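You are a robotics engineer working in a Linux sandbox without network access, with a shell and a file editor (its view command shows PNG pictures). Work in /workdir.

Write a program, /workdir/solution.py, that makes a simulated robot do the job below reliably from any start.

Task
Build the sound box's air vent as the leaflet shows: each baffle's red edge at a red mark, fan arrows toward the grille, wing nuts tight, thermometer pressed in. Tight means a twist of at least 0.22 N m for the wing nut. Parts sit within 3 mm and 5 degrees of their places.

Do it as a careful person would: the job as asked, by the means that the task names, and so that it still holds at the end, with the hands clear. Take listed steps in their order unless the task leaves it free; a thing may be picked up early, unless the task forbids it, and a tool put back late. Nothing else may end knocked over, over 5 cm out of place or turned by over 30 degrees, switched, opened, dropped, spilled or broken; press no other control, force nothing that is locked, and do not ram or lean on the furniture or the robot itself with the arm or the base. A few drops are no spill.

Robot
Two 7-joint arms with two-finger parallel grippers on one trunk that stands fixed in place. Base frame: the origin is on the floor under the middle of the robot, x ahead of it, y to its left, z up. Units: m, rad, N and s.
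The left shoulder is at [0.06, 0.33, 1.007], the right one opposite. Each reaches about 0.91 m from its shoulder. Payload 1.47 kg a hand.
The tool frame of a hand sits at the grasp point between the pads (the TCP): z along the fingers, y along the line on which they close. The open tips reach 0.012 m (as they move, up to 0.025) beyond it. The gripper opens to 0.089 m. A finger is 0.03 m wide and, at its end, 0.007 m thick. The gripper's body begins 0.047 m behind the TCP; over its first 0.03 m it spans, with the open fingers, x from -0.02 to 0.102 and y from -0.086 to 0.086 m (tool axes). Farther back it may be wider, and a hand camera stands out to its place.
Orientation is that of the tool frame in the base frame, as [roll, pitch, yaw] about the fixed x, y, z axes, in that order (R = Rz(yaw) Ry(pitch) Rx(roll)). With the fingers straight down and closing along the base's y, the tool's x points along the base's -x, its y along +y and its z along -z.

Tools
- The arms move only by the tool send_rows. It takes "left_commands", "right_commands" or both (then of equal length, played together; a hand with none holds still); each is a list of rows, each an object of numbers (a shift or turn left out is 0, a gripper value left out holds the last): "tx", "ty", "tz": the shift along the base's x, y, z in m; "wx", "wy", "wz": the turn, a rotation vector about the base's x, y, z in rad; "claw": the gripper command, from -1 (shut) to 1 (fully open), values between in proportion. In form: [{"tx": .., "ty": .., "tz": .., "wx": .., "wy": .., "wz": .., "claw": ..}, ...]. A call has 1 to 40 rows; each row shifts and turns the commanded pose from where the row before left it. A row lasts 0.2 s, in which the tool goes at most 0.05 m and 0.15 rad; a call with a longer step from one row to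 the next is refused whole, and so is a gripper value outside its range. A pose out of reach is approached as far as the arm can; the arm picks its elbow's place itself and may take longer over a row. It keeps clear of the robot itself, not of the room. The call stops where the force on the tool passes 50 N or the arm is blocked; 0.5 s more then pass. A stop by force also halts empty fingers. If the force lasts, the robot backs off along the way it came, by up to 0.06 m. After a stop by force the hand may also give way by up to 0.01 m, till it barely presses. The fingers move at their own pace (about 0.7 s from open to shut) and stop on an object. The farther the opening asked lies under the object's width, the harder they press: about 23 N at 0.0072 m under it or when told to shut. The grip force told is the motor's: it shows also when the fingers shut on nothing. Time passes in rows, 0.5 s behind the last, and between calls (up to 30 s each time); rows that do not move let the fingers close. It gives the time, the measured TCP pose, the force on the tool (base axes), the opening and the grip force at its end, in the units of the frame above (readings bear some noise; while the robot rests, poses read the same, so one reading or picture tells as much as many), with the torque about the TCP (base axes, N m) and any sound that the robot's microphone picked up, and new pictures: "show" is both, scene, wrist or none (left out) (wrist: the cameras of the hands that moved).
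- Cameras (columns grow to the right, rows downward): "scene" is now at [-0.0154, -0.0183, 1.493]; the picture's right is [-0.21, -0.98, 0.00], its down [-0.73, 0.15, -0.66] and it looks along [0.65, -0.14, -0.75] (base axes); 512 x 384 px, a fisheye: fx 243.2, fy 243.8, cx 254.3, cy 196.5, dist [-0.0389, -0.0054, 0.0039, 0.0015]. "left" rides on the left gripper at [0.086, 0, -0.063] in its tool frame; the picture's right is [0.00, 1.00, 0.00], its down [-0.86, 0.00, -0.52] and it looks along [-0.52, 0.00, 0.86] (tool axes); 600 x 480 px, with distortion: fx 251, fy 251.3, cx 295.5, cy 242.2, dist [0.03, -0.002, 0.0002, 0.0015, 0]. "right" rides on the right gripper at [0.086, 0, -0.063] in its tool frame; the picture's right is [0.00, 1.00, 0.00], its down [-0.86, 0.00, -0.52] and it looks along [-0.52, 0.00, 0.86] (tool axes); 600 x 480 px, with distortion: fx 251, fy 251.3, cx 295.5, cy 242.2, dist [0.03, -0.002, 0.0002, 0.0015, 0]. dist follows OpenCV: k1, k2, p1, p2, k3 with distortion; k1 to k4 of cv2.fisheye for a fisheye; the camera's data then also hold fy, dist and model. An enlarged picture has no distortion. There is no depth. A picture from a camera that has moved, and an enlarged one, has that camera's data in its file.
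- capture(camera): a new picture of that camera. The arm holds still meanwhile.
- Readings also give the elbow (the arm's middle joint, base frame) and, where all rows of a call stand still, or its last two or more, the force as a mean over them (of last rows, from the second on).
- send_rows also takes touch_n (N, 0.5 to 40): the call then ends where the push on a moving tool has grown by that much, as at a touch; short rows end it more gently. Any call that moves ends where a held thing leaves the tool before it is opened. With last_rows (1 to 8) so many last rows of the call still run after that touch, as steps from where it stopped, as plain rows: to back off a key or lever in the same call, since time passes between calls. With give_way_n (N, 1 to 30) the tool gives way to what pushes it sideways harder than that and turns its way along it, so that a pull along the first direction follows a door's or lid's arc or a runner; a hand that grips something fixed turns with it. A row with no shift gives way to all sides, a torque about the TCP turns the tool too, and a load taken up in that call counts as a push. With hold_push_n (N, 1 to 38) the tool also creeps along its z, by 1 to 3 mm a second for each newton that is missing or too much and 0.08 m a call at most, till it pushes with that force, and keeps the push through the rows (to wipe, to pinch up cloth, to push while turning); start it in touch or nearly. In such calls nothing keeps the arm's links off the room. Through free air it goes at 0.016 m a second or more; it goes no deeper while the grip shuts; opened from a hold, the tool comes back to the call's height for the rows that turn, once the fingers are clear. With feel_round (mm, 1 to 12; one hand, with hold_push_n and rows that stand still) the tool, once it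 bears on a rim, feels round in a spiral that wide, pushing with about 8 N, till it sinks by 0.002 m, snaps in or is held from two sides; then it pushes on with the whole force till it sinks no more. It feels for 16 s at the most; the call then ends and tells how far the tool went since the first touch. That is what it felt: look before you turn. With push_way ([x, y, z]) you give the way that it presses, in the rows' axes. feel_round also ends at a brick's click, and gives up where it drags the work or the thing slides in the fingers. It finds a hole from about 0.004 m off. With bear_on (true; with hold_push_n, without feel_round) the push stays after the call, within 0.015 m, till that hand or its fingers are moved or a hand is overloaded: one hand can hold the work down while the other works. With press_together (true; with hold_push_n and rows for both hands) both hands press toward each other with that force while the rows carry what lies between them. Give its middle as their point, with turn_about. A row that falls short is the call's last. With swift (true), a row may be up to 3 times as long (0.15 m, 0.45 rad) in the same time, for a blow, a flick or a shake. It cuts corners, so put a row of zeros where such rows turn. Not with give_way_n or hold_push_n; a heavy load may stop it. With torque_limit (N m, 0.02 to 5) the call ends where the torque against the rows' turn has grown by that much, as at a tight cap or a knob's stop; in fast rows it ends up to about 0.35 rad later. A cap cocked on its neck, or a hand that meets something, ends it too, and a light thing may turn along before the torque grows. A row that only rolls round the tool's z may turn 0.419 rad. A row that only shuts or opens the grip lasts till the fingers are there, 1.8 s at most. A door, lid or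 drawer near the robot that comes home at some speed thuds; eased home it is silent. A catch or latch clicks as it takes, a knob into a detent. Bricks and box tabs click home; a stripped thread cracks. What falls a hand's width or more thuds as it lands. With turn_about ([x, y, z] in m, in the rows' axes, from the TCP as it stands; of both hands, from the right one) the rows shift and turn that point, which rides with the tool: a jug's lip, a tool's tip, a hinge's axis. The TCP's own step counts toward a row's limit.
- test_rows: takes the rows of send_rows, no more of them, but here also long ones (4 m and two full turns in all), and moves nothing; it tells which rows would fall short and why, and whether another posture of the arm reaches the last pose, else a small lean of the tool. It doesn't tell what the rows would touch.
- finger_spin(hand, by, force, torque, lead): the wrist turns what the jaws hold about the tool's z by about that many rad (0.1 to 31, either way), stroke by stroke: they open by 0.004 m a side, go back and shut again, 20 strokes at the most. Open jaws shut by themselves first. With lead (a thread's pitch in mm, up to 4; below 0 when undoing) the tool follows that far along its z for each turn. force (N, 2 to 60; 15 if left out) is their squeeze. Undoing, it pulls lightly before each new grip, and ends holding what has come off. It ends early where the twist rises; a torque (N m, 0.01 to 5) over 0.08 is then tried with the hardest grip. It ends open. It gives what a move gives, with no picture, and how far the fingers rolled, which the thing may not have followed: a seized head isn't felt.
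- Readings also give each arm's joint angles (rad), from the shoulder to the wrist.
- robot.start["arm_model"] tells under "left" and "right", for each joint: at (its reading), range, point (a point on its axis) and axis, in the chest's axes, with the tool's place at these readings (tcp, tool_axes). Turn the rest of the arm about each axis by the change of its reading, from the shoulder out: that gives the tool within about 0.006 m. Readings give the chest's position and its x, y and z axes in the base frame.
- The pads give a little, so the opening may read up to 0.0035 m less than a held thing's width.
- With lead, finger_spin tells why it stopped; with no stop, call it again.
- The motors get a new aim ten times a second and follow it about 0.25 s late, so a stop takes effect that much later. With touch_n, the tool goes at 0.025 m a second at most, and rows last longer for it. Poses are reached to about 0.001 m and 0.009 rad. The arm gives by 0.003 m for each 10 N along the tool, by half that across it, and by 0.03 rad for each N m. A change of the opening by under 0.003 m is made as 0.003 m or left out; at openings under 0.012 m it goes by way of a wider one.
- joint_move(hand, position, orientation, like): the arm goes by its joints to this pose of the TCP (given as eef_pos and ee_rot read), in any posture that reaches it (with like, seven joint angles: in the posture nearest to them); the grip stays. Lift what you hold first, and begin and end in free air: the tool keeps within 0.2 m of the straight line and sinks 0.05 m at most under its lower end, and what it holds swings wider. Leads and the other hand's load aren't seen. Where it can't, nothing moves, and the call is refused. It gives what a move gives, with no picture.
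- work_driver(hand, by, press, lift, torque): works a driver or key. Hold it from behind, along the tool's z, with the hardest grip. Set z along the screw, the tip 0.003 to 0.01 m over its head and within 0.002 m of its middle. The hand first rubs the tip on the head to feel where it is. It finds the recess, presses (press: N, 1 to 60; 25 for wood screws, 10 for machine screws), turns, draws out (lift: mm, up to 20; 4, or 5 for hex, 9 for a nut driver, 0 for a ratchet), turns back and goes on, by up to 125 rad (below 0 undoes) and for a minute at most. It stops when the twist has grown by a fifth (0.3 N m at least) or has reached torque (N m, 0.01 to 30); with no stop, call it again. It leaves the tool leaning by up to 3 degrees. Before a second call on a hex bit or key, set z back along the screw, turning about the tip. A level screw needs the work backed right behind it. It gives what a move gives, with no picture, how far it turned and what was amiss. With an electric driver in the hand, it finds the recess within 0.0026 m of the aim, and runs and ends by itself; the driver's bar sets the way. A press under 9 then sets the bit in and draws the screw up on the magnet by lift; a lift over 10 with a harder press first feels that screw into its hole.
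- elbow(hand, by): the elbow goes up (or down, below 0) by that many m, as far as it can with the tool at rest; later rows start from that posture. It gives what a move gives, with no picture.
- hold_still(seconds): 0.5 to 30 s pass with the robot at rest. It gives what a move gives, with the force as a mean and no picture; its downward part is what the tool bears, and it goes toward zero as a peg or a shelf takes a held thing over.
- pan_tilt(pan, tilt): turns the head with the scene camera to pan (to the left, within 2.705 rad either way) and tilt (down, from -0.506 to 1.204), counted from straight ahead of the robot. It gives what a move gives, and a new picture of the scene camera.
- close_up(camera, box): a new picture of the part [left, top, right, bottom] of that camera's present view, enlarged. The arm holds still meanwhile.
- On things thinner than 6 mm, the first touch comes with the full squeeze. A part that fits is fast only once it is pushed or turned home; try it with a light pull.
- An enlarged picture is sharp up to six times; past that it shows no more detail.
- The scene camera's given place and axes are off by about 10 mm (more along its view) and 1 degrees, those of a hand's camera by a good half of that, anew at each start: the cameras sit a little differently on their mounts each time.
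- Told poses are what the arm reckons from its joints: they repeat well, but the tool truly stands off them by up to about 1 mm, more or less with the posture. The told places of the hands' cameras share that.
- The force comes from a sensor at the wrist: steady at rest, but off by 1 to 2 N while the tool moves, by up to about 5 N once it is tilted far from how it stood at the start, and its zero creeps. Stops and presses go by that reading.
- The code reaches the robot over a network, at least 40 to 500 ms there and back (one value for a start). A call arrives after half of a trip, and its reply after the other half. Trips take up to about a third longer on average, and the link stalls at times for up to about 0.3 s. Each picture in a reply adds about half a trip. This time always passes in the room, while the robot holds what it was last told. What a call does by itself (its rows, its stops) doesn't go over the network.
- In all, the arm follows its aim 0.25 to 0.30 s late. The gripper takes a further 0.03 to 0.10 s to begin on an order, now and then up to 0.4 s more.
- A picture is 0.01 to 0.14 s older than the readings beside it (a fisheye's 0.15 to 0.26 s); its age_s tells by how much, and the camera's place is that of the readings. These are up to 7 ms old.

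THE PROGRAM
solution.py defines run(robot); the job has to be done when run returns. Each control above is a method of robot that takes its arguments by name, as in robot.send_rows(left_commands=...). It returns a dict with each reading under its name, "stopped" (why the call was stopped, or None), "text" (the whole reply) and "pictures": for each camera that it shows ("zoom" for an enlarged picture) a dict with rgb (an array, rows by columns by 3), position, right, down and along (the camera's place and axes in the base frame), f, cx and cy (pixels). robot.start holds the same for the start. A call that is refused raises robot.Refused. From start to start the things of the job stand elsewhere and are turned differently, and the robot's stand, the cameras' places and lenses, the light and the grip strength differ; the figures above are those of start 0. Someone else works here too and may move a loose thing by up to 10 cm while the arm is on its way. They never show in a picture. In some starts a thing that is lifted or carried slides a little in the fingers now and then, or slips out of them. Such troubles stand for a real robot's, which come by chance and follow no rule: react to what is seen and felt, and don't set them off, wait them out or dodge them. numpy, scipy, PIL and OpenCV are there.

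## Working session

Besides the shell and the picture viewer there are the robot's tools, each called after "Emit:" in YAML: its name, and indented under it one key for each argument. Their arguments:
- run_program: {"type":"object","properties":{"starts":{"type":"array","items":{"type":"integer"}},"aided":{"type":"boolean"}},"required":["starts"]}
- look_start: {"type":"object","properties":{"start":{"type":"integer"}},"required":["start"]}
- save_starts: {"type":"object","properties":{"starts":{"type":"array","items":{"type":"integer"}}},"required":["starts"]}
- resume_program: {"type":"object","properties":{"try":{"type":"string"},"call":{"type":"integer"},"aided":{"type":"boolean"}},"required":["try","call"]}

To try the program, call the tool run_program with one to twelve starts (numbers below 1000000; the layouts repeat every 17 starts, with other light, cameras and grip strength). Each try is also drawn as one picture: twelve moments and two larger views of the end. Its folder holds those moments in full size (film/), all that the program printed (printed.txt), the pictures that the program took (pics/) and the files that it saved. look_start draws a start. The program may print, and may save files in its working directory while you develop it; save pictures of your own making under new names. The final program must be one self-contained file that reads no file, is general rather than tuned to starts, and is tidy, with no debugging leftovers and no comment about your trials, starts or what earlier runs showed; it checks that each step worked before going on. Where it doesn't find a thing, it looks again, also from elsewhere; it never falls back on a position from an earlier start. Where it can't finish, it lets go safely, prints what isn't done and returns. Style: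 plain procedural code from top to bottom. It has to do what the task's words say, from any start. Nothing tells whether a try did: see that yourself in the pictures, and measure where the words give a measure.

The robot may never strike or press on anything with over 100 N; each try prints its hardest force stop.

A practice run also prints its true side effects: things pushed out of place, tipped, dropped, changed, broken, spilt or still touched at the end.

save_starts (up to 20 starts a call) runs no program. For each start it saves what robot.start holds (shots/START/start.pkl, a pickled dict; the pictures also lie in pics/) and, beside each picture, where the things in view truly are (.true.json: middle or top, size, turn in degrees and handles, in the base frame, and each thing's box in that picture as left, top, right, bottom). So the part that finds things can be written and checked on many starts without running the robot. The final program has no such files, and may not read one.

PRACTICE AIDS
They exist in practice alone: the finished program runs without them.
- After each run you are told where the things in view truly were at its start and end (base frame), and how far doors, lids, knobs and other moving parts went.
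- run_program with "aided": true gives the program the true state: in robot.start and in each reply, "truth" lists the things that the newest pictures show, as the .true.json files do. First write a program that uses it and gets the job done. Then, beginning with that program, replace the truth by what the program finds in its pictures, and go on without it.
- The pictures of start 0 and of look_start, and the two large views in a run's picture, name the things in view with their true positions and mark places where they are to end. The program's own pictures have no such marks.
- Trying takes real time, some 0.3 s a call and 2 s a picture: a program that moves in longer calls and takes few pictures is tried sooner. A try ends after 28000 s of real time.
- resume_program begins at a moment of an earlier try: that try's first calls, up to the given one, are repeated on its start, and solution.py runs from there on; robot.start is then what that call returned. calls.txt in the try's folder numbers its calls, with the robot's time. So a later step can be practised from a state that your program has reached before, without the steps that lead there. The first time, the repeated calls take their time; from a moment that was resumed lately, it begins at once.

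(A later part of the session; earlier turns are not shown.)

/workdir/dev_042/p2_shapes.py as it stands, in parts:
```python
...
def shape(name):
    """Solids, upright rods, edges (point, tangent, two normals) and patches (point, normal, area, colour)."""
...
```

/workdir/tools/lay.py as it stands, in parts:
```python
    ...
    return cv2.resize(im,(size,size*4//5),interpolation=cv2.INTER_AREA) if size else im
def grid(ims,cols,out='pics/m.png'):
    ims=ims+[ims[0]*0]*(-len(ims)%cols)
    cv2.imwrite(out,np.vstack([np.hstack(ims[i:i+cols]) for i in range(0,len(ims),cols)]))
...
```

Emit:
run_program:
  starts: [110,111,112,113,114,115,116,117,118,119]

```text
start 110: the program ran to its end; ended at 1076 s after 545 calls; force stops 0; side effects: none; picture: runs/042_start110/film.png
truly, at the start (base frame, m): plywood duct middle [0.589, -0.161, 0.79], turned -94.0 degrees; green grille middle [0.438, -0.52, 0.781], turned -87.0 degrees; fan middle [0.604, -0.66, 0.776], turned -7.0 degrees; baffle board middle [0.581, 0.305, 0.781], turned -62.0 degrees; baffle board middle [0.605, 0.261, 0.781], turned -62.0 degrees; baffle board middle [0.628, 0.217, 0.781], turned -62.0 degrees; baffle board middle [0.652, 0.172, 0.781], turned -62.0 degrees; dust filter middle [0.435, -0.46, 0.781], turned -87.0 degrees; duct lid middle [0.418, -0.07, 0.746], turned -91.0 degrees; wing nut middle [0.61, -0.41, 0.799], turned 0.0 degrees; wing nut middle [0.61, -0.465, 0.799], turned 0.0 degrees; fan holder middle [0.439, -0.525, 0.741], turned -87.0 degrees; wing nut holder middle [0.61, -0.47, 0.762], turned -90.0 degrees
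truly, at the end (base frame, m): plywood duct middle [0.589, -0.161, 0.79], turned -94.0 degrees; baffle board middle [0.593, -0.106, 0.786], turned -94.0 degrees; baffle board middle [0.59, -0.153, 0.786], turned 87.0 degrees; baffle board middle [0.587, -0.202, 0.786], turned -94.0 degrees; baffle board middle [0.584, -0.249, 0.786], turned 86.0 degrees; dust filter middle [0.582, -0.297, 0.786], turned -94.0 degrees; duct lid middle [0.59, -0.161, 0.851], turned -94.0 degrees; wing nut middle [0.601, 0.025, 0.853], turned -153.0 degrees; wing nut middle [0.577, -0.348, 0.853], turned -132.0 degrees; dial thermometer middle [0.595, -0.081, 0.823], turned 80.0 degrees; fan holder middle [0.439, -0.525, 0.741], turned -87.0 degrees
The air vent is built.

start 111: the program ran to its end; ended at 1189 s after 613 calls; force stops 0; side effects: none; picture: runs/042_start111/film.png
truly, at the start (base frame, m): plywood duct middle [0.717, 0.014, 0.79], turned -87.0 degrees; green grille middle [0.632, -0.322, 0.781], turned -89.0 degrees; fan middle [0.53, -0.383, 0.776], turned 156.0 degrees; baffle board middle [0.731, 0.422, 0.781], turned -98.0 degrees; baffle board middle [0.723, 0.373, 0.781], turned -98.0 degrees; baffle board middle [0.716, 0.323, 0.781], turned -98.0 degrees; baffle board middle [0.709, 0.274, 0.781], turned -98.0 degrees; dust filter middle [0.631, -0.262, 0.781], turned -89.0 degrees; duct lid middle [0.549, 0.011, 0.746], turned -88.0 degrees; wing nut middle [0.751, -0.247, 0.799], turned -2.0 degrees; wing nut middle [0.748, -0.302, 0.799], turned -2.0 degrees; dial thermometer middle [0.714, -0.499, 0.742], turned 81.0 degrees; baffle holder middle [0.72, 0.348, 0.741], turned -98.0 degrees
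truly, at the end (base frame, m): plywood duct middle [0.709, 0.012, 0.79], turned -90.0 degrees; baffle board middle [0.71, 0.068, 0.786], turned -90.0 degrees; baffle board middle [0.709, -0.076, 0.786], turned 90.0 degrees; baffle board middle [0.71, -0.028, 0.786], turned -89.0 degrees; baffle board middle [0.709, 0.02, 0.786], turned 90.0 degrees; dust filter middle [0.71, -0.124, 0.786], turned -90.0 degrees; duct lid middle [0.71, 0.013, 0.851], turned -90.0 degrees; wing nut middle [0.709, 0.199, 0.853], turned -33.0 degrees; wing nut middle [0.71, -0.175, 0.853], turned 151.0 degrees; dial thermometer middle [0.71, 0.093, 0.823], turned 71.0 degrees
The air vent is built.

start 112: the program ran to its end; ended at 1096 s after 512 calls; force stops 0; side effects: none; picture: runs/042_start112/film.png
truly, at the start (base frame, m): plywood duct middle [0.557, -0.053, 0.79], turned -74.0 degrees; green grille middle [0.43, -0.38, 0.781], turned -90.0 degrees; fan middle [0.476, -0.556, 0.776], turned 12.0 degrees; baffle board middle [0.442, 0.402, 0.781], turned -84.0 degrees; baffle board middle [0.447, 0.352, 0.781], turned -84.0 degrees; baffle board middle [0.452, 0.302, 0.781], turned -84.0 degrees; baffle board middle [0.458, 0.252, 0.781], turned -84.0 degrees; dust filter middle [0.43, -0.32, 0.781], turned -90.0 degrees; duct lid middle [0.337, -0.01, 0.746], turned -91.0 degrees; wing nut middle [0.545, -0.336, 0.799], turned 0.0 degrees; wing nut middle [0.546, -0.391, 0.799], turned 0.0 degrees; dial thermometer middle [0.696, -0.439, 0.742], turned 155.0 degrees; baffle holder middle [0.45, 0.327, 0.741], turned -84.0 degrees; fan holder middle [0.43, -0.385, 0.741], turned -90.0 degrees; wing nut holder middle [0.546, -0.396, 0.762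], turned -90.0 degrees; leaflet middle [0.785, -0.135, 0.863], turned -92.0 degrees
truly, at the end (base frame, m): plywood duct middle [0.558, -0.053, 0.79], turned -74.0 degrees; baffle board middle [0.555, -0.046, 0.786], turned 105.0 degrees; baffle board middle [0.543, 0.0, 0.786], turned -74.0 degrees; baffle board middle [0.569, -0.092, 0.786], turned -74.0 degrees; baffle board middle [0.583, -0.138, 0.786], turned 106.0 degrees; dust filter middle [0.595, -0.184, 0.786], turned -74.0 degrees; duct lid middle [0.558, -0.053, 0.851], turned -75.0 degrees; wing nut middle [0.608, -0.234, 0.853], turned -139.0 degrees; wing nut middle [0.507, 0.127, 0.853], turned 138.0 degrees; dial thermometer middle [0.536, 0.024, 0.823], turned 68.0 degrees; fan holder middle [0.43, -0.385, 0.741], turned -90.0 degrees; wing nut holder middle [0.546, -0.396, 0.762], turned -90.0 degrees; baffle holder middle [0.45, 0.327, 0.741], turned -84.0 degrees
The air vent is built.

start 113: the program ran to its end; ended at 1325 s after 586 calls; force stops 0; side effects: none; picture: runs/042_start113/film.png
truly, at the start (base frame, m): plywood duct middle [0.632, -0.06, 0.79], turned -78.0 degrees; green grille middle [0.53, -0.38, 0.781], turned -90.0 degrees; fan middle [0.527, -0.583, 0.776], turned -157.0 degrees; baffle board middle [0.483, 0.384, 0.781], turned -98.0 degrees; baffle board middle [0.476, 0.335, 0.781], turned -98.0 degrees; baffle board middle [0.469, 0.285, 0.781], turned -98.0 degrees; baffle board middle [0.462, 0.236, 0.781], turned -98.0 degrees; dust filter middle [0.53, -0.32, 0.781], turned -90.0 degrees; duct lid middle [0.454, -0.034, 0.746], turned -87.0 degrees; wing nut middle [0.643, -0.321, 0.799], turned 0.0 degrees; wing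 nut middle [0.643, -0.376, 0.799], turned 0.0 degrees; dial thermometer middle [0.746, -0.402, 0.742], turned 85.0 degrees; baffle holder middle [0.472, 0.31, 0.741], turned -98.0 degrees; fan holder middle [0.53, -0.385, 0.741], turned -90.0 degrees; wing nut holder middle [0.643, -0.381, 0.762], turned -90.0 degrees
truly, at the end (base frame, m): plywood duct middle [0.633, -0.06, 0.79], turned -79.0 degrees; baffle board middle [0.641, -0.1, 0.786], turned -79.0 degrees; baffle board middle [0.631, -0.053, 0.786], turned 101.0 degrees; baffle board middle [0.622, -0.006, 0.786], turned -79.0 degrees; baffle board middle [0.65, -0.147, 0.786], turned 101.0 degrees; dust filter middle [0.66, -0.193, 0.786], turned -79.0 degrees; duct lid middle [0.633, -0.06, 0.851], turned -79.0 degrees; wing nut middle [0.595, 0.123, 0.853], turned -168.0 degrees; wing nut middle [0.67, -0.243, 0.853], turned -117.0 degrees; dial thermometer middle [0.618, 0.018, 0.823], turned -64.0 degrees; fan holder middle [0.53, -0.385, 0.741], turned -90.0 degrees
The air vent is built.

start 114: the program ran to its end; ended at 1560 s after 709 calls; force stops 0; side effects: none; picture: runs/042_start114/film.png
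truly, at the start (base frame, m): plywood duct middle [0.63, -0.056, 0.79], turned -92.0 degrees; green grille middle [0.546, -0.385, 0.781], turned -88.0 degrees; fan middle [0.43, -0.358, 0.776], turned -161.0 degrees; baffle board middle [0.571, 0.369, 0.781], turned -92.0 degrees; baffle board middle [0.569, 0.319, 0.781], turned -92.0 degrees; baffle board middle [0.567, 0.269, 0.781], turned -92.0 degrees; baffle board middle [0.565, 0.219, 0.781], turned -92.0 degrees; dust filter middle [0.544, -0.325, 0.781], turned -88.0 degrees; duct lid middle [0.484, -0.027, 0.746], turned -88.0 degrees; wing nut middle [0.667, -0.312, 0.799], turned 21.0 degrees; wing nut middle [0.687, -0.363, 0.799], turned 21.0 degrees; dial thermometer middle [0.73, -0.474, 0.742], turned 108.0 degrees; baffle holder middle [0.568, 0.294, 0.741], turned -92.0 degrees
truly, at the end (base frame, m): plywood duct middle [0.63, -0.056, 0.79], turned -92.0 degrees; baffle board middle [0.63, -0.048, 0.786], turned 88.0 degrees; baffle board middle [0.628, -0.096, 0.786], turned -93.0 degrees; baffle board middle [0.633, 0.0, 0.786], turned -92.0 degrees; baffle board middle [0.626, -0.143, 0.786], turned 88.0 degrees; dust filter middle [0.624, -0.191, 0.786], turned -93.0 degrees; duct lid middle [0.63, -0.056, 0.851], turned -93.0 degrees; wing nut middle [0.638, 0.131, 0.853], turned 86.0 degrees; wing nut middle [0.622, -0.243, 0.853], turned 35.0 degrees; dial thermometer middle [0.634, 0.024, 0.823], turned 80.0 degrees
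Trouble: the lid slipped out of the fingers
Trouble: the thermometer slipped out of the fingers
The air vent is built.

start 115: the program ran to its end; ended at 1073 s after 525 calls; force stops 0; side effects: none; picture: runs/042_start115/film.png
truly, at the start (base frame, m): plywood duct middle [0.634, -0.161, 0.79], turned -94.0 degrees; green grille middle [0.467, -0.491, 0.781], turned -85.0 degrees; fan middle [0.431, -0.614, 0.776], turned -94.0 degrees; baffle board middle [0.589, 0.283, 0.781], turned -70.0 degrees; baffle board middle [0.607, 0.236, 0.781], turned -70.0 degrees; baffle board middle [0.624, 0.189, 0.781], turned -70.0 degrees; baffle board middle [0.641, 0.142, 0.781], turned -70.0 degrees; dust filter middle [0.462, -0.431, 0.781], turned -85.0 degrees; duct lid middle [0.459, -0.149, 0.746], turned -87.0 degrees; wing nut middle [0.652, -0.466, 0.799], turned -1.0 degrees; dial thermometer middle [0.648, -0.586, 0.742], turned 117.0 degrees; baffle holder middle [0.615, 0.213, 0.741], turned -70.0 degrees; fan holder middle [0.468, -0.496, 0.741], turned -85.0 degrees
truly, at the end (base frame, m): plywood duct middle [0.635, -0.161, 0.79], turned -94.0 degrees; baffle board middle [0.639, -0.105, 0.786], turned -93.0 degrees; baffle board middle [0.636, -0.153, 0.786], turned 86.0 degrees; baffle board middle [0.634, -0.202, 0.786], turned -94.0 degrees; baffle board middle [0.63, -0.249, 0.786], turned 86.0 degrees; dust filter middle [0.626, -0.297, 0.786], turned -94.0 degrees; duct lid middle [0.636, -0.161, 0.851], turned -94.0 degrees; wing nut middle [0.647, 0.025, 0.853], turned 175.0 degrees; wing nut middle [0.623, -0.348, 0.853], turned -105.0 degrees; dial thermometer middle [0.641, -0.081, 0.823], turned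 107.0 degrees; fan holder middle [0.468, -0.496, 0.741], turned -85.0 degrees
The air vent is built.

start 116: the program ran to its end; ended at 1024 s after 572 calls; force stops 0; side effects: none; picture: runs/042_start116/film.png
truly, at the start (base frame, m): plywood duct middle [0.642, -0.043, 0.79], turned 79.0 degrees; green grille middle [0.554, -0.377, 0.781], turned -88.0 degrees; fan middle [0.457, -0.508, 0.776], turned 70.0 degrees; baffle board middle [0.603, 0.367, 0.781], turned -91.0 degrees; baffle board middle [0.602, 0.317, 0.781], turned -91.0 degrees; baffle board middle [0.601, 0.267, 0.781], turned -91.0 degrees; baffle board middle [0.601, 0.217, 0.781], turned -91.0 degrees; dust filter middle [0.553, -0.318, 0.781], turned -88.0 degrees; duct lid middle [0.451, -0.03, 0.746], turned 97.0 degrees; wing nut middle [0.692, -0.351, 0.799], turned -6.0 degrees; wing nut middle [0.686, -0.405, 0.799], turned -6.0 degrees; dial thermometer middle [0.787, -0.519, 0.769], turned 32.0 degrees; baffle holder middle [0.602, 0.292, 0.741], turned -91.0 degrees; fan holder middle [0.555, -0.382, 0.741], turned -88.0 degrees
truly, at the end (base frame, m): plywood duct middle [0.642, -0.042, 0.79], turned 79.0 degrees; green grille middle [0.614, -0.19, 0.786], turned -101.0 degrees; fan middle [0.623, -0.148, 0.785], turned 79.0 degrees; baffle board middle [0.651, -0.002, 0.786], turned 79.0 degrees; baffle board middle [0.632, -0.097, 0.786], turned 79.0 degrees; baffle board middle [0.641, -0.05, 0.786], turned -101.0 degrees; baffle board middle [0.66, 0.044, 0.786], turned -101.0 degrees; dust filter middle [0.669, 0.092, 0.786], turned -101.0 degrees; duct lid middle [0.643, -0.042, 0.851], turned 79.0 degrees; wing nut middle [0.679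, 0.141, 0.853], turned 160.0 degrees; wing nut middle [0.606, -0.225, 0.853], turned 25.0 degrees; dial thermometer middle [0.627, -0.12, 0.823], turned -101.0 degrees
The air vent is built.

start 117: the program ran to its end; ended at 1405 s after 658 calls; force stops 0; side effects: none; picture: runs/042_start117/film.png
truly, at the start (base frame, m): plywood duct middle [0.601, -0.109, 0.79], turned -79.0 degrees; green grille middle [0.45, -0.451, 0.781], turned -76.0 degrees; fan middle [0.466, -0.514, 0.78], turned 104.0 degrees; baffle board middle [0.511, 0.324, 0.781], turned -87.0 degrees; baffle board middle [0.514, 0.274, 0.781], turned -87.0 degrees; baffle board middle [0.516, 0.224, 0.781], turned -87.0 degrees; baffle board middle [0.519, 0.174, 0.781], turned -87.0 degrees; dust filter middle [0.435, -0.392, 0.781], turned -76.0 degrees; duct lid middle [0.393, -0.124, 0.746], turned -92.0 degrees; wing nut middle [0.59, -0.367, 0.799], turned 5.0 degrees; wing nut middle [0.594, -0.422, 0.799], turned 5.0 degrees; dial thermometer middle [0.829, -0.493, 0.742], turned -149.0 degrees; baffle holder middle [0.515, 0.249, 0.741], turned -87.0 degrees; wing nut holder middle [0.595, -0.427, 0.762], turned -85.0 degrees; fan holder middle [0.451, -0.455, 0.741], turned -76.0 degrees
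truly, at the end (base frame, m): plywood duct middle [0.6, -0.112, 0.79], turned -79.0 degrees; baffle board middle [0.607, -0.152, 0.786], turned -79.0 degrees; baffle board middle [0.59, -0.058, 0.786], turned -79.0 degrees; baffle board middle [0.598, -0.105, 0.786], turned 101.0 degrees; baffle board middle [0.618, -0.199, 0.786], turned 101.0 degrees; dust filter middle [0.627, -0.246, 0.786], turned -79.0 degrees; duct lid middle [0.601, -0.113, 0.851], turned -79.0 degrees; wing nut middle [0.636, -0.296, 0.853], turned -121.0 degrees; wing nut middle [0.564, 0.071, 0.853], turned 134.0 degrees; dial thermometer middle [0.586, -0.034, 0.823], turned 130.0 degrees; fan holder middle [0.45, -0.452, 0.741], turned -76.0 degrees
Trouble: the right arm was stopped: stopped (right hand): the held thing left the tool; the commanded pose is now the measured one
Trouble: the right arm found no way
The air vent is built.

start 118: the program ran to its end; ended at 1130 s after 599 calls; force stops 0; side effects: none; picture: runs/042_start118/film.png
truly, at the start (base frame, m): plywood duct middle [0.586, -0.137, 0.79], turned -87.0 degrees; green grille middle [0.353, -0.479, 0.781], turned -90.0 degrees; fan middle [0.353, -0.544, 0.78], turned 90.0 degrees; baffle board middle [0.57, 0.274, 0.781], turned -127.0 degrees; baffle board middle [0.54, 0.234, 0.781], turned -127.0 degrees; baffle board middle [0.509, 0.194, 0.781], turned -127.0 degrees; baffle board middle [0.479, 0.154, 0.781], turned -127.0 degrees; dust filter middle [0.353, -0.419, 0.781], turned -90.0 degrees; duct lid middle [0.389, -0.122, 0.746], turned -95.0 degrees; wing nut middle [0.589, -0.413, 0.799], turned -2.0 degrees; wing nut middle [0.587, -0.468, 0.799], turned -2.0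 degrees; dial thermometer middle [0.702, -0.59, 0.742], turned -50.0 degrees; baffle holder middle [0.525, 0.214, 0.741], turned -127.0 degrees; fan holder middle [0.353, -0.484, 0.741], turned -90.0 degrees; wing nut holder middle [0.587, -0.473, 0.762], turned -92.0 degrees
truly, at the end (base frame, m): plywood duct middle [0.585, -0.137, 0.79], turned -87.0 degrees; baffle board middle [0.585, -0.129, 0.786], turned 93.0 degrees; baffle board middle [0.584, -0.081, 0.786], turned -87.0 degrees; baffle board middle [0.587, -0.177, 0.786], turned -87.0 degrees; baffle board middle [0.59, -0.225, 0.786], turned 93.0 degrees; dust filter middle [0.592, -0.273, 0.786], turned -87.0 degrees; duct lid middle [0.586, -0.137, 0.851], turned -87.0 degrees; wing nut middle [0.594, -0.324, 0.853], turned -120.0 degrees; wing nut middle [0.576, 0.05, 0.853], turned -124.0 degrees; dial thermometer middle [0.582, -0.058, 0.823], turned -162.0 degrees; fan holder middle [0.353, -0.484, 0.741], turned -90.0 degrees; wing nut holder middle [0.587, -0.473, 0.762], turned -92.0 degrees
Trouble: the right arm was stopped: stopped (right hand): the held thing left the tool; the commanded pose is now the measured one
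Trouble: the right arm was stopped: stopped (right hand): the held thing left the tool; the commanded pose is now the measured one
The air vent is built.

start 119: the program ran to its end; ended at 1089 s after 578 calls; force stops 0; side effects: none; picture: runs/042_start119/film.png
truly, at the start (base frame, m): plywood duct middle [0.694, -0.141, 0.79], turned -92.0 degrees; green grille middle [0.573, -0.469, 0.781], turned -91.0 degrees; fan middle [0.554, -0.638, 0.776], turned 155.0 degrees; baffle board middle [0.607, 0.282, 0.781], turned -119.0 degrees; baffle board middle [0.583, 0.238, 0.781], turned -119.0 degrees; baffle board middle [0.559, 0.195, 0.781], turned -119.0 degrees; baffle board middle [0.535, 0.151, 0.781], turned -119.0 degrees; dust filter middle [0.573, -0.409, 0.781], turned -91.0 degrees; duct lid middle [0.536, -0.136, 0.746], turned -94.0 degrees; wing nut middle [0.794, -0.401, 0.799], turned -11.0 degrees; dial thermometer middle [0.674, -0.64, 0.742], turned 171.0 degrees; baffle holder middle [0.571, 0.216, 0.741], turned -119.0 degrees; fan holder middle [0.573, -0.474, 0.741], turned -91.0 degrees
truly, at the end (base frame, m): plywood duct middle [0.684, -0.133, 0.79], turned -87.0 degrees; baffle board middle [0.687, -0.173, 0.786], turned -87.0 degrees; baffle board middle [0.682, -0.077, 0.786], turned -87.0 degrees; baffle board middle [0.684, -0.125, 0.786], turned 93.0 degrees; baffle board middle [0.689, -0.221, 0.786], turned 93.0 degrees; dust filter middle [0.691, -0.268, 0.786], turned -87.0 degrees; duct lid middle [0.685, -0.132, 0.851], turned -87.0 degrees; wing nut middle [0.693, -0.319, 0.853], turned 56.0 degrees; wing nut middle [0.675, 0.054, 0.853], turned 117.0 degrees; dial thermometer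 middle [0.681, -0.053, 0.823], turned 129.0 degrees; fan holder middle [0.573, -0.474, 0.741], turned -91.0 degrees
The air vent is built.
```

View /workdir/runs/042_start114/film.png

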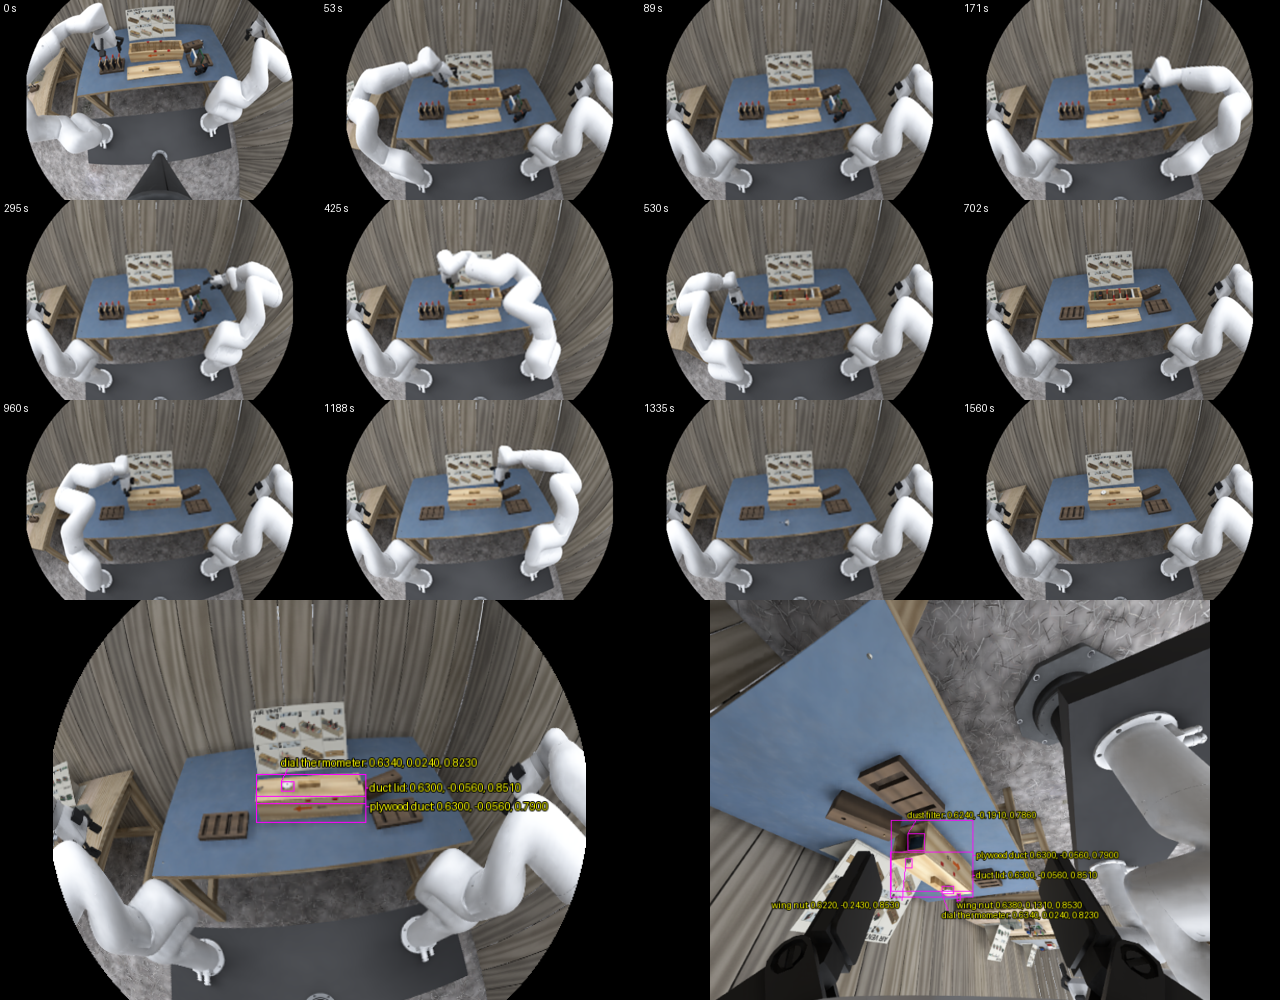

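```bash
cd /workdir; ls runs/042_start114 runs/042_start114/film; ls runs/042_start114/pics | wc -l; for s in 114 117 118; do echo == $s; grep -n -i "left the tool\|refus\|thud\|heard" runs/042_start$s/calls.txt | cut -c1-260; done; head -5 runs/042_start114/calls.txt | cut -c1-300
```

```text
runs/042_start114:
calls.txt
film
film.png
pics
printed.txt
solution.py

runs/042_start114/film:
00_0s.png
01_53s.png
02_89s.png
03_171s.png
04_295s.png
05_425s.png
06_530s.png
07_702s.png
08_960s.png
09_1188s.png
10_1335s.png
11_1560s.png
280
== 114
== 117
== 118
1 2.8 s joint_move
2 4.0 s hold_still
3 9.0 s joint_move
4 10.2 s hold_still
5 11.7 s pan_tilt
```

```bash
cd /workdir && cat > tools/ends.py <<'EOF'
import sys, numpy as np
# lines: start | duct x y yaw | baffles (x y z yaw)*4 | filter | lid | nuts | thermometer
for line in open(sys.argv[1]):
    f = line.split('|')
    if len(f) < 7: continue
    dx, dy, yaw = map(float, f[1].split())
    a = np.radians(yaw + 180); R = np.array([[np.cos(a), np.sin(a)], [-np.sin(a), np.cos(a)]])
    worst, wy, notes = 0, 0, []
    want = {2: [(-88, 786, 180), (-40, 786, 0), (8, 786, 180), (56, 786, 0)], 3: [(-136, 786, 'h')], 4: [(0, 851, 0)], 5: [(-187, 853, None), (187, 853, None)], 6: [(80, 823, None)]}
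    for k, seats in want.items():
        for x, y, z, t in np.array(f[k].split(), float).reshape(-1, 4):
            p = R @ [x - dx, y - dy]
            s = min(seats, key=lambda s: abs(s[0] - p[0]))
            worst = max(worst, np.linalg.norm([p[0] - s[0], p[1], z - s[1]]))
            if s[2] == 'h': wy = max(wy, abs((t - yaw + 90) % 180 - 90))
            elif s[2] is not None: wy = max(wy, abs((t - yaw - s[2] + 180) % 360 - 180))
    print(f[0], 'worst %.1f mm, %.0f deg' % (worst, wy))
EOF
cat > /tmp/e42.txt <<'EOF'
110|589 -161 -94|593 -106 786 -94 590 -153 786 87 587 -202 786 -94 584 -249 786 86|582 -297 786 -94|590 -161 851 -94|601 25 853 0 577 -348 853 0|595 -81 823 0
111|709 12 -90|710 68 786 -90 709 -76 786 90 710 -28 786 -89 709 20 786 90|710 -124 786 -90|710 13 851 -90|709 199 853 0 710 -175 853 0|710 93 823 0
112|558 -53 -74|555 -46 786 105 543 0 786 -74 569 -92 786 -74 583 -138 786 106|595 -184 786 -74|558 -53 851 -75|608 -234 853 0 507 127 853 0|536 24 823 0
113|633 -60 -79|641 -100 786 -79 631 -53 786 101 622 -6 786 -79 650 -147 786 101|660 -193 786 -79|633 -60 851 -79|595 123 853 0 670 -243 853 0|618 18 823 0
114|630 -56 -92|630 -48 786 88 628 -96 786 -93 633 0 786 -92 626 -143 786 88|624 -191 786 -93|630 -56 851 -93|638 131 853 0 622 -243 853 0|634 24 823 0
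115|635 -161 -94|639 -105 786 -93 636 -153 786 86 634 -202 786 -94 630 -249 786 86|626 -297 786 -94|636 -161 851 -94|647 25 853 0 623 -348 853 0|641 -81 823 0
116|642 -42 79|651 -2 786 79 632 -97 786 79 641 -50 786 -101 660 44 786 -101|669 92 786 -101|643 -42 851 79|679 141 853 0 606 -225 853 0|627 -120 823 0
117|600 -112 -79|607 -152 786 -79 590 -58 786 -79 598 -105 786 101 618 -199 786 101|627 -246 786 -79|601 -113 851 -79|636 -296 853 0 564 71 853 0|586 -34 823 0
118|585 -137 -87|585 -129 786 93 584 -81 786 -87 587 -177 786 -87 590 -225 786 93|592 -273 786 -87|586 -137 851 -87|594 -324 853 0 576 50 853 0|582 -58 823 0
119|684 -133 -87|687 -173 786 -87 682 -77 786 -87 684 -125 786 93 689 -221 786 93|691 -268 786 -87|685 -132 851 -87|693 -319 853 0 675 54 853 0|681 -53 823 0
EOF
python tools/ends.py /tmp/e42.txt; ls runs/042_start110/pics | grep png | tr '\n' ' '; cat runs/042_start110/pics/$(ls runs/042_start110/pics | grep json | sed -n 30p) | head -c 900
```

```text
110 worst 2.5 mm, 1 deg
111 worst 1.4 mm, 1 deg
112 worst 2.0 mm, 1 deg
113 worst 2.4 mm, 0 deg
114 worst 1.6 mm, 1 deg
115 worst 2.1 mm, 1 deg
116 worst 1.6 mm, 0 deg
117 worst 1.4 mm, 0 deg
118 worst 1.9 mm, 0 deg
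119 worst 1.4 mm, 0 deg
000_left.png 000_right.png 000_scene.png 006_scene.png 007_zoom.png 008_zoom.png 009_zoom.png 010_zoom.png 011_zoom.png 012_zoom.png 017_zoom.png 021_zoom.png 025_zoom.png 029_zoom.png 037_zoom.png 041_zoom.png 045_zoom.png 048_zoom.png 057_scene.png 058_zoom.png 059_zoom.png 060_zoom.png 061_zoom.png 062_zoom.png 063_zoom.png 069_zoom.png 072_zoom.png 076_zoom.png 083_zoom.png 087_zoom.png 090_zoom.png 097_zoom.png 107_zoom.png 108_zoom.png 109_zoom.png 110_zoom.png 116_zoom.png 124_zoom.png 135_zoom.png 136_zoom.png 138_zoom.png 139_zoom.png 145_zoom.png 154_zoom.png 165_zoom.png 166_zoom.png 167_zoom.png 168_zoom.png 173_zoom.png 183_zoom.png 193_zoom.png 194_zoom.png 195_zoom.png 196_zoom.png 202_zoom.png 211_zoom.png 220_zoom.png 221_zoom.png 223_zoom.png 224_zoom.png 229_zoom.png 238_zoom.png 247_zoom.png 248_zoom.png 249_zoom.png 250_zoom.png 256_zoom.png 264_zoom.png 274_zoom.png 275_zoom.png 276_zoom.png 277_zoom.png 283_zoom.png 293_zoom.png 304_zoom.png 305_zoom.png 306_zoom.png 307_zoom.png 312_zoom.png 319_zoom.png 329_zoom.png 332_zoom.png 334_zoom.png 351_zoom.png 417_zoom.png 426_zoom.png 434_zoom.png 437_zoom.png 439_zoom.png 453_zoom.png 520_zoom.png 526_zoom.png 538_zoom.png 553_zoom.png 564_zoom.png 565_zoom.png 566_zoom.png 567_zoom.png 586_zoom.png {"position": [0.6079, -0.4678, 1.0369], "right": [-0.2405, -0.9707, 0.0037], "down": [-0.9483, 0.2358, 0.2124], "along": [-0.2071, 0.0475, -0.9772], "f": 511.5, "cx": 296.5, "cy": 369.3, "age_s": 0.027}
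```

```bash
cd /workdir && cat > tools/inside.py <<'EOF'
import sys, glob, json, numpy as np, cv2
# inside.py RUN ends.txt : top view of the open duct from the last scene zoom that shows it without lid
rows = []
for line in open(sys.argv[2]):
    f = line.split('|'); s = f[0]; dx, dy, yaw = map(float, f[1].split())
    a = np.radians(yaw + 180)
    gx, gy = np.meshgrid(np.arange(205, -205, -0.65), np.arange(-62, 62, 0.65))
    P = np.stack([dx + gx * np.cos(a) - gy * np.sin(a), dy + gx * np.sin(a) + gy * np.cos(a), np.full(gx.shape, 833.0)], -1) / 1000
    best = None
    for j in sorted(glob.glob('runs/%s_start%s/pics/*_zoom.json' % (sys.argv[1], s))):
        c = json.load(open(j))
        if c['position'][2] < 1.4: continue
        d = P - c['position']; z = d @ c['along']
        u = (c['cx'] + c['f'] * (d @ c['right']) / z).astype('f4'); v = (c['cy'] + c['f'] * (d @ c['down']) / z).astype('f4')
        im = cv2.imread(j[:-5] + '.png')
        if u.min() < -20 or v.min() < -20 or u.max() > im.shape[1] + 20 or v.max() > im.shape[0] + 20: continue
        x0, x1, y0, y1 = [int(t) for t in (max(u.min() - 25, 0), u.max() + 25, max(v.min() - 35, 0), v.max() + 45)]
        o = cv2.remap(im, u, v, cv2.INTER_LINEAR).astype(int)
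        red = ((o[..., 2] > 1.9 * o[..., 1]) & (o[..., 2] > 70))[20:-20].sum()
        if best is None or red >= best[0]: best = (red, im[y0:y1, x0:x1], j)
    t = cv2.resize(best[1], (760, 280), interpolation=cv2.INTER_CUBIC)
    cv2.putText(t, s + ' ' + best[2][-13:-10], (4, 18), 0, 0.6, (0, 255, 255), 2)
    rows.append(t)
if len(rows) % 2: rows.append(0 * rows[0])
cv2.imwrite('pics/m.png', np.vstack([np.hstack(rows[k:k + 2]) for k in range(0, len(rows), 2)]))
EOF
python tools/inside.py 042 /tmp/e42.txt
```

```text
(no output)
```

View /workdir/pics/m.png

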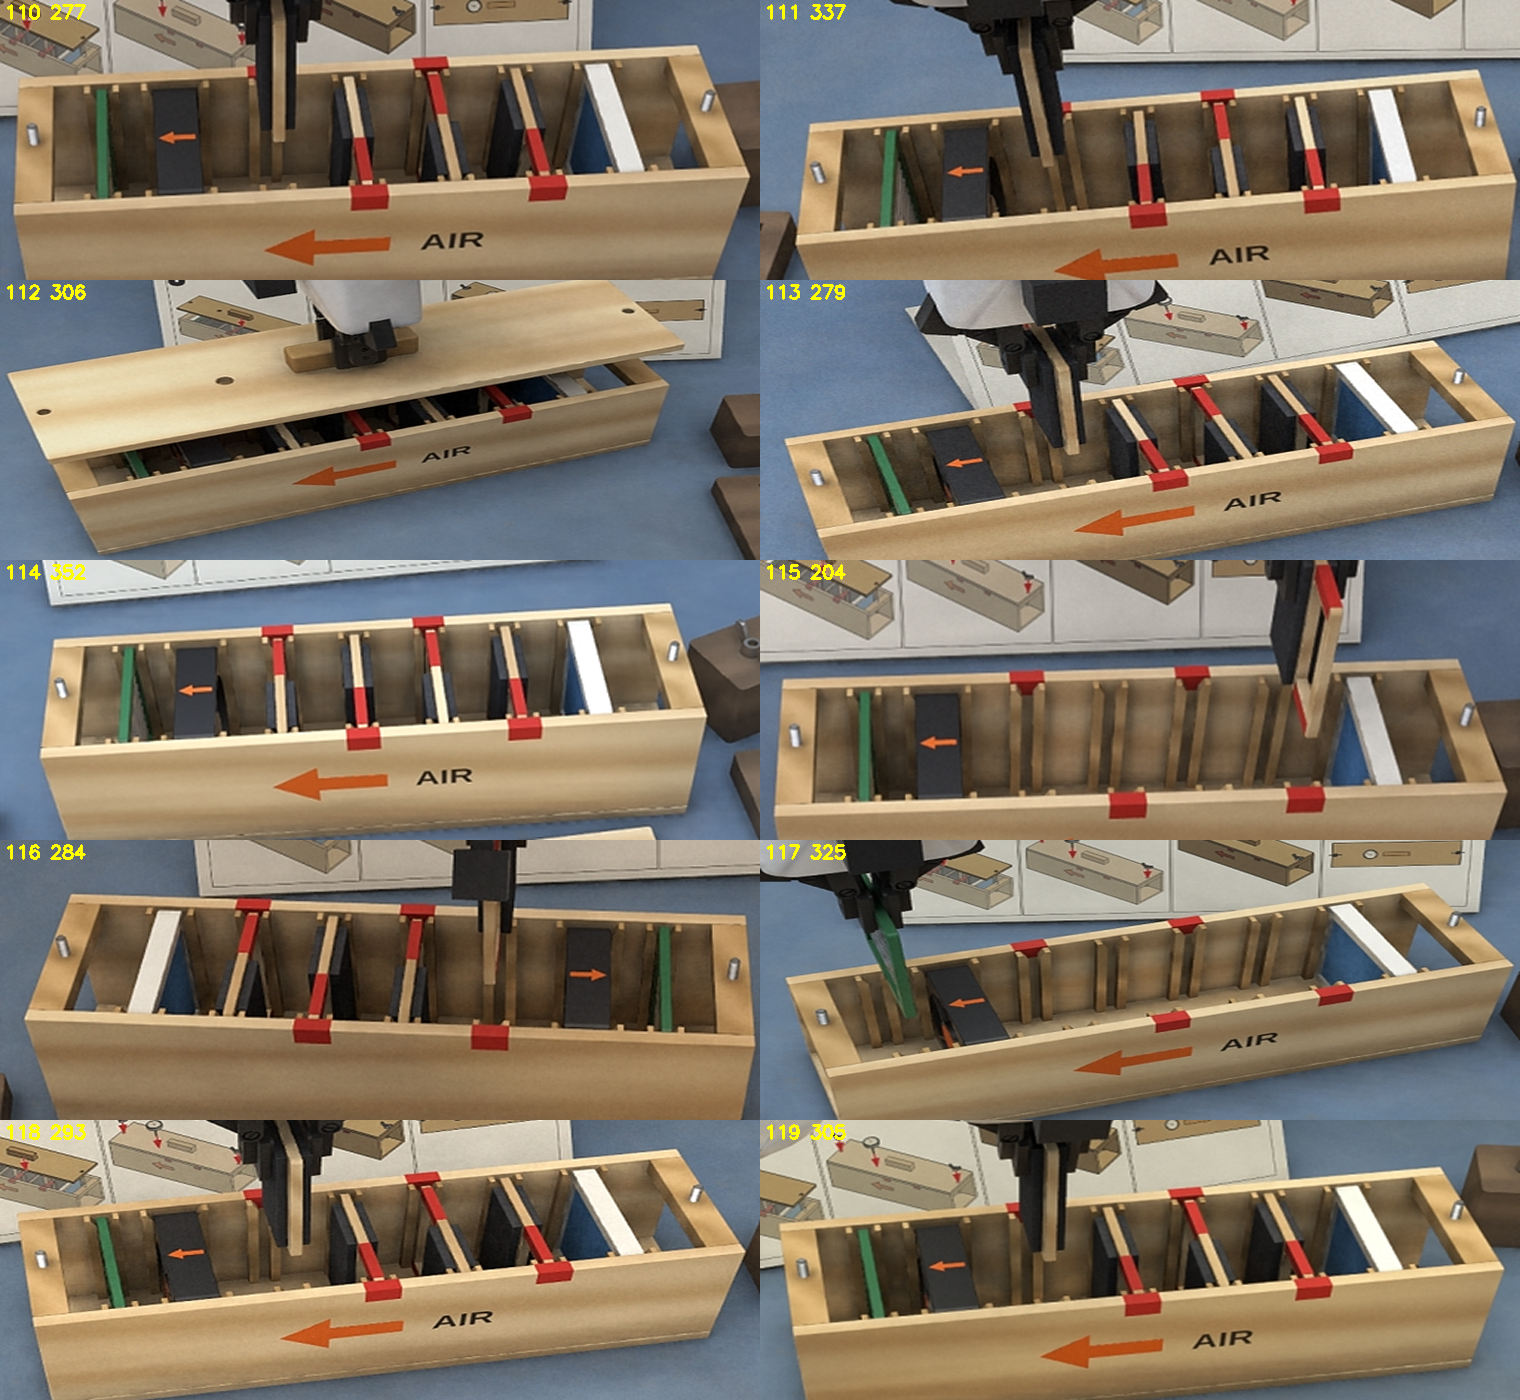

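```bash
cd /workdir && cat tools/mont.py; awk '{printf "%s:%s:%s ", $1, int($2), substr($4,1,5)}' runs/042_start117/calls.txt | cut -c1-4200; echo; ls runs/042_start117/pics | grep png | sed 's/_zoom.png//' | tr '\n' ' '; echo; ls runs/042_start118/pics | grep png | sed 's/_zoom.png//' | tr '\n' ' '; echo;  ls runs/042_start112/pics | grep png | sed 's/_zoom.png//' | tr '\n' ' '
```

```text
import sys,cv2,numpy as np
# usage: mont.py out cols size files...
out,cols,size=sys.argv[1],int(sys.argv[2]),int(sys.argv[3])
ims=[]
for f in sys.argv[4:]:
    im=cv2.imread(f); s=size/max(im.shape[:2]); im=cv2.resize(im,None,fx=s,fy=s,interpolation=cv2.INTER_CUBIC if s>1 else cv2.INTER_AREA)
    cv2.putText(im,f.split('/')[-1][:-4],(3,14),0,0.5,(0,255,255),1)
    ims.append(im)
H=max(i.shape[0] for i in ims);W=max(i.shape[1] for i in ims)
rows=(len(ims)+cols-1)//cols
M=np.zeros((rows*H,cols*W,3),np.uint8)
for k,i in enumerate(ims): M[k//cols*H:k//cols*H+i.shape[0],k%cols*W:k%cols*W+i.shape[1]]=i
cv2.imwrite(out,M)
1:4:joint 2:5:hold_ 3:10:joint 4:11:hold_ 5:12:pan_t 6:13:close 7:13:close 8:13:close 9:14:close 10:14:close 11:14:close 12:34:joint 13:37:joint 14:38:hold_ 15:38:close 16:41:joint 17:42:hold_ 18:42:close 19:46:joint 20:47:hold_ 21:48:close 22:50:joint 23:51:hold_ 24:52:close 25:55:joint 26:58:joint 27:59:hold_ 28:88:joint 29:89:joint 30:91:hold_ 31:91:close 32:93:joint 33:94:hold_ 34:94:close 35:98:joint 36:99:hold_ 37:99:close 38:102:joint 39:103:hold_ 40:103:close 41:109:joint 42:110:hold_ 43:123:joint 44:124:hold_ 45:125:joint 46:126:hold_ 47:127:pan_t 48:127:close 49:128:close 50:128:close 51:128:close 52:128:close 53:129:close 54:160:joint 55:161:hold_ 56:163:joint 57:164:hold_ 58:164:close 59:167:joint 60:168:hold_ 61:168:close 62:170:joint 63:171:hold_ 64:171:close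 65:180:joint 66:181:hold_ 67:183:joint 68:185:joint 69:186:joint 70:187:hold_ 71:187:close 72:190:joint 73:191:hold_ 74:191:close 75:193:joint 76:194:hold_ 77:194:close 78:201:joint 79:202:hold_ 80:203:send_ 81:205:joint 82:206:hold_ 83:207:close 84:208:send_ 85:212:send_ 86:213:send_ 87:215:send_ 88:217:send_ 89:218:joint 90:220:joint 91:222:joint 92:223:hold_ 93:224:close 94:224:close 95:224:close 96:225:close 97:229:send_ 98:237:send_ 99:238:send_ 100:240:send_ 101:240:close 102:242:joint 103:243:hold_ 104:244:send_ 105:246:joint 106:250:joint 107:251:hold_ 108:251:close 109:254:send_ 110:257:send_ 111:259:send_ 112:261:send_ 113:262:send_ 114:264:joint 115:265:hold_ 116:266:send_ 117:268:send_ 118:271:joint 119:272:hold_ 120:273:send_ 121:274:joint 122:275:hold_ 123:276:pan_t 124:276:close 125:277:close 126:277:close 127:277:close 128:277:close 129:278:close 130:309:joint 131:310:hold_ 132:312:joint 133:313:hold_ 134:313:close 135:315:joint 136:316:hold_ 137:316:close 138:319:joint 139:320:hold_ 140:320:close 141:351:joint 142:352:hold_ 143:354:joint 144:356:joint 145:357:hold_ 146:357:close 147:359:joint 148:361:hold_ 149:361:close 150:363:joint 151:364:hold_ 152:364:close 153:395:joint 154:396:hold_ 155:398:joint 156:400:joint 157:401:hold_ 158:401:close 159:403:joint 160:404:hold_ 161:404:close 162:407:joint 163:408:hold_ 164:408:close 165:434:joint 166:435:hold_ 167:437:joint 168:439:joint 169:440:hold_ 170:440:close 171:442:joint 172:444:hold_ 173:444:close 174:446:joint 175:447:hold_ 176:447:close 177:478:joint 178:479:hold_ 179:481:send_ 180:484:joint 181:486:joint 182:488:joint 183:490:joint 184:492:joint 185:493:joint 186:496:joint 187:499:joint 188:501:joint 189:502:joint 190:505:joint 191:506:hold_ 192:508:send_ 193:509:joint 194:510:hold_ 195:511:pan_t 196:511:close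 197:511:close 198:511:close 199:512:close 200:512:close 201:512:close 202:543:joint 203:544:hold_ 204:546:joint 205:548:hold_ 206:548:close 207:550:joint 208:551:hold_ 209:551:close 210:553:joint 211:554:hold_ 212:554:close 213:585:joint 214:586:hold_ 215:588:joint 216:591:joint 217:592:hold_ 218:592:close 219:594:joint 220:595:hold_ 221:595:close 222:597:joint 223:598:hold_ 224:599:close 225:629:joint 226:631:hold_ 227:632:send_ 228:634:joint 229:635:hold_ 230:635:close 231:639:send_ 232:642:send_ 233:644:send_ 234:646:send_ 235:648:send_ 236:649:joint 237:651:joint 238:652:hold_ 239:653:send_ 240:653:close 241:655:send_ 242:657:joint 243:659:joint 244:660:hold_ 245:662:send_ 246:665:send_ 247:666:send_ 248:668:send_ 249:669:send_ 250:672:joint 251:674:joint 252:675:hold_ 253:677:send_ 254:679:send_ 255:683:joint 256:684:hold_ 257:684:close 258:686:close 259:686:close 260:686:close 261:697:send_ 262:705:send_ 263:706:send_ 264:708:send_ 265:708:close 266:713:send_ 267:716:joint 268:719:joint 269:720:joint 270:721:hold_ 271:722:send_ 272:724:send_ 273:726:joint 274:727:hold_ 275:728:close 276:731:send_ 277:735:send_ 278:736:send_ 279:738:send_ 280:739:send_ 281:740:joint 282:743:joint 283:744:hold_ 284:745:close 285:747:close 286:748:close 287:748:close 288:753:send_ 289:761:send_ 290:762:send_ 291:764:send_ 292:764:close 293:768:joint 294:769:hold_ 295:770:send_ 296:771:send_ 297:775:joint 298:776:joint 299:778:hold_ 300:778:close 301:780:send_ 302:783:send_ 303:784:send_ 304:787:send_ 305:789:send_ 306:790:joint 307:793:joint 308:794:hold_ 309:795:close 310:795:close 311:795

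000_left.png 000_right.png 000_scene.png 007_scene.png 008 009 010 011 012 013 018 022 026 030 039 043 047 050 059_scene.png 060 061 062 063 064 065 071 074 078 086 090 093 100 112 113 114 115 121 129 145_scene.png 146 147 148 149 150 151 157 160 163 170 173 176 183 186 189 196 199 202 227_scene.png 228 229 230 231 232 233 239 242 245 252 255 258 265 275 293 294 295 296 302 312 322 323 324 325 330 338 348 349 350 351 356 364 375 376 377 378 383 392 400 401 402 403 408 415 425 426 427 428 433 443 453 454 455 456 461 468 477 480 482 499 562 570 578 581 583 597 662 669 679 680 681 682 699 
000_left.png 000_right.png 000_scene.png 008_scene.png 009 010 011 012 013 014 019 023 027 031 039 042 046 050 059_scene.png 060 061 062 063 064 065 072 076 079 086 091 094 101 111 112 113 115 121 130 142 143 144 145 151 160 171 172 173 174 180 189 199 200 201 202 208 216 226 227 228 229 234 235 236 237 243 253 263 264 265 266 272 280 290 291 292 293 298 309 326_scene.png 327 328 329 330 331 332 339 342 345 351 367_scene.png 368 369 370 371 372 373 379 383 386 392 402 403 404 405 410 417 426 430 432 448 509 517 525 528 530 544 608 615 624 625 626 627 643 
000_left.png 000_right.png 000_scene.png 007_scene.png 008 009 010 011 012 013 018 022 026 030 039 043 047 051 060_scene.png 061 062 063 064 065 066 072 076 079 087 091 094 101 111 112 114 115 121 129 141 142 143 144 150 158 168 169 170 171 177 185 195 196 197 198 204 214 223 224 225 226 232 239 248 249 250 251 257 264 274 275 276 277 283 293 303 304 305 306 311 319 328 331 333 349 414 422 431 434 436 449 515 522 533 534 535 536 554 
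```

View /workdir/runs/042_start117/film.png

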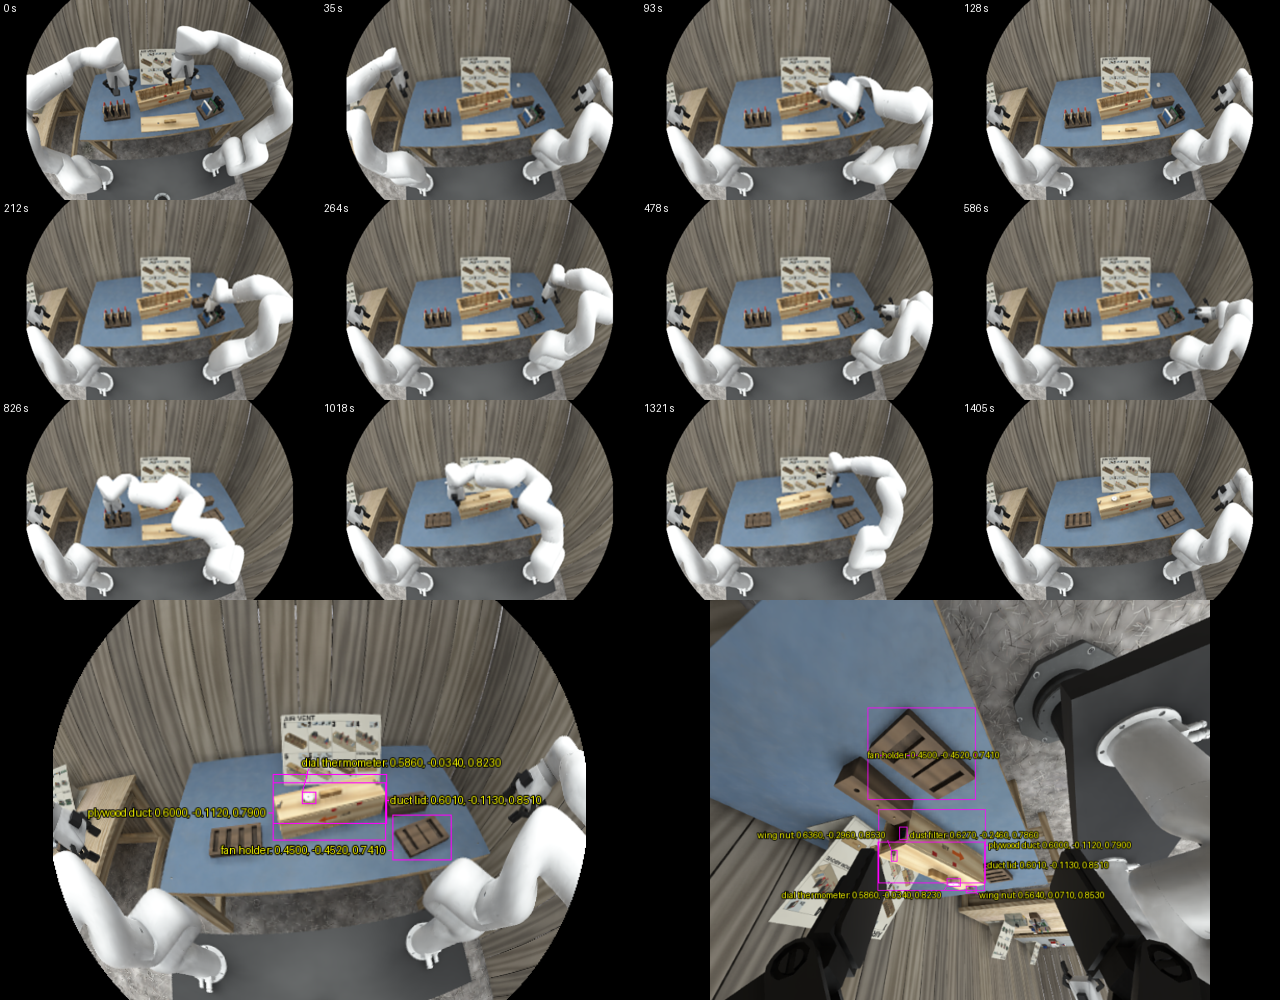

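```bash
cd /workdir && r=runs/042_start; python tools/mont.py pics/m.png 4 380 ${r}112/pics/277_zoom.png ${r}117/pics/129_zoom.png ${r}117/pics/202_zoom.png ${r}117/pics/265_zoom.png ${r}118/pics/309_zoom.png ${r}118/pics/342_zoom.png ${r}118/pics/383_zoom.png ${r}118/pics/410_zoom.png; ls ${r}114/pics | grep png | sed 's/_zoom.png//' | tr '\n' ' '
```

```text
000_left.png 000_right.png 000_scene.png 006_scene.png 007 008 009 010 011 012 017 021 025 029 038 042 046 050 059_scene.png 060 061 062 063 064 065 071 075 078 086 090 093 099 102 106 113 116 120 127 130 133 141 152 153 154 155 161 169 179 180 181 182 188 197 206 207 209 210 216 225 235 236 237 238 244 253 263 264 265 266 272 280 288 289 291 292 297 305 316 317 318 319 324 336 351_scene.png 352 353 354 355 356 357 363 366 370 376 384 385 386 387 393 400 425 434 437 439 453 516 525 533 536 538 551 617 624 634 648 662_scene.png 663 664 665 666 667 668 673 676 679 687 690 693 698 701 704 712 715 718 725 737 738 739 740 755 
```

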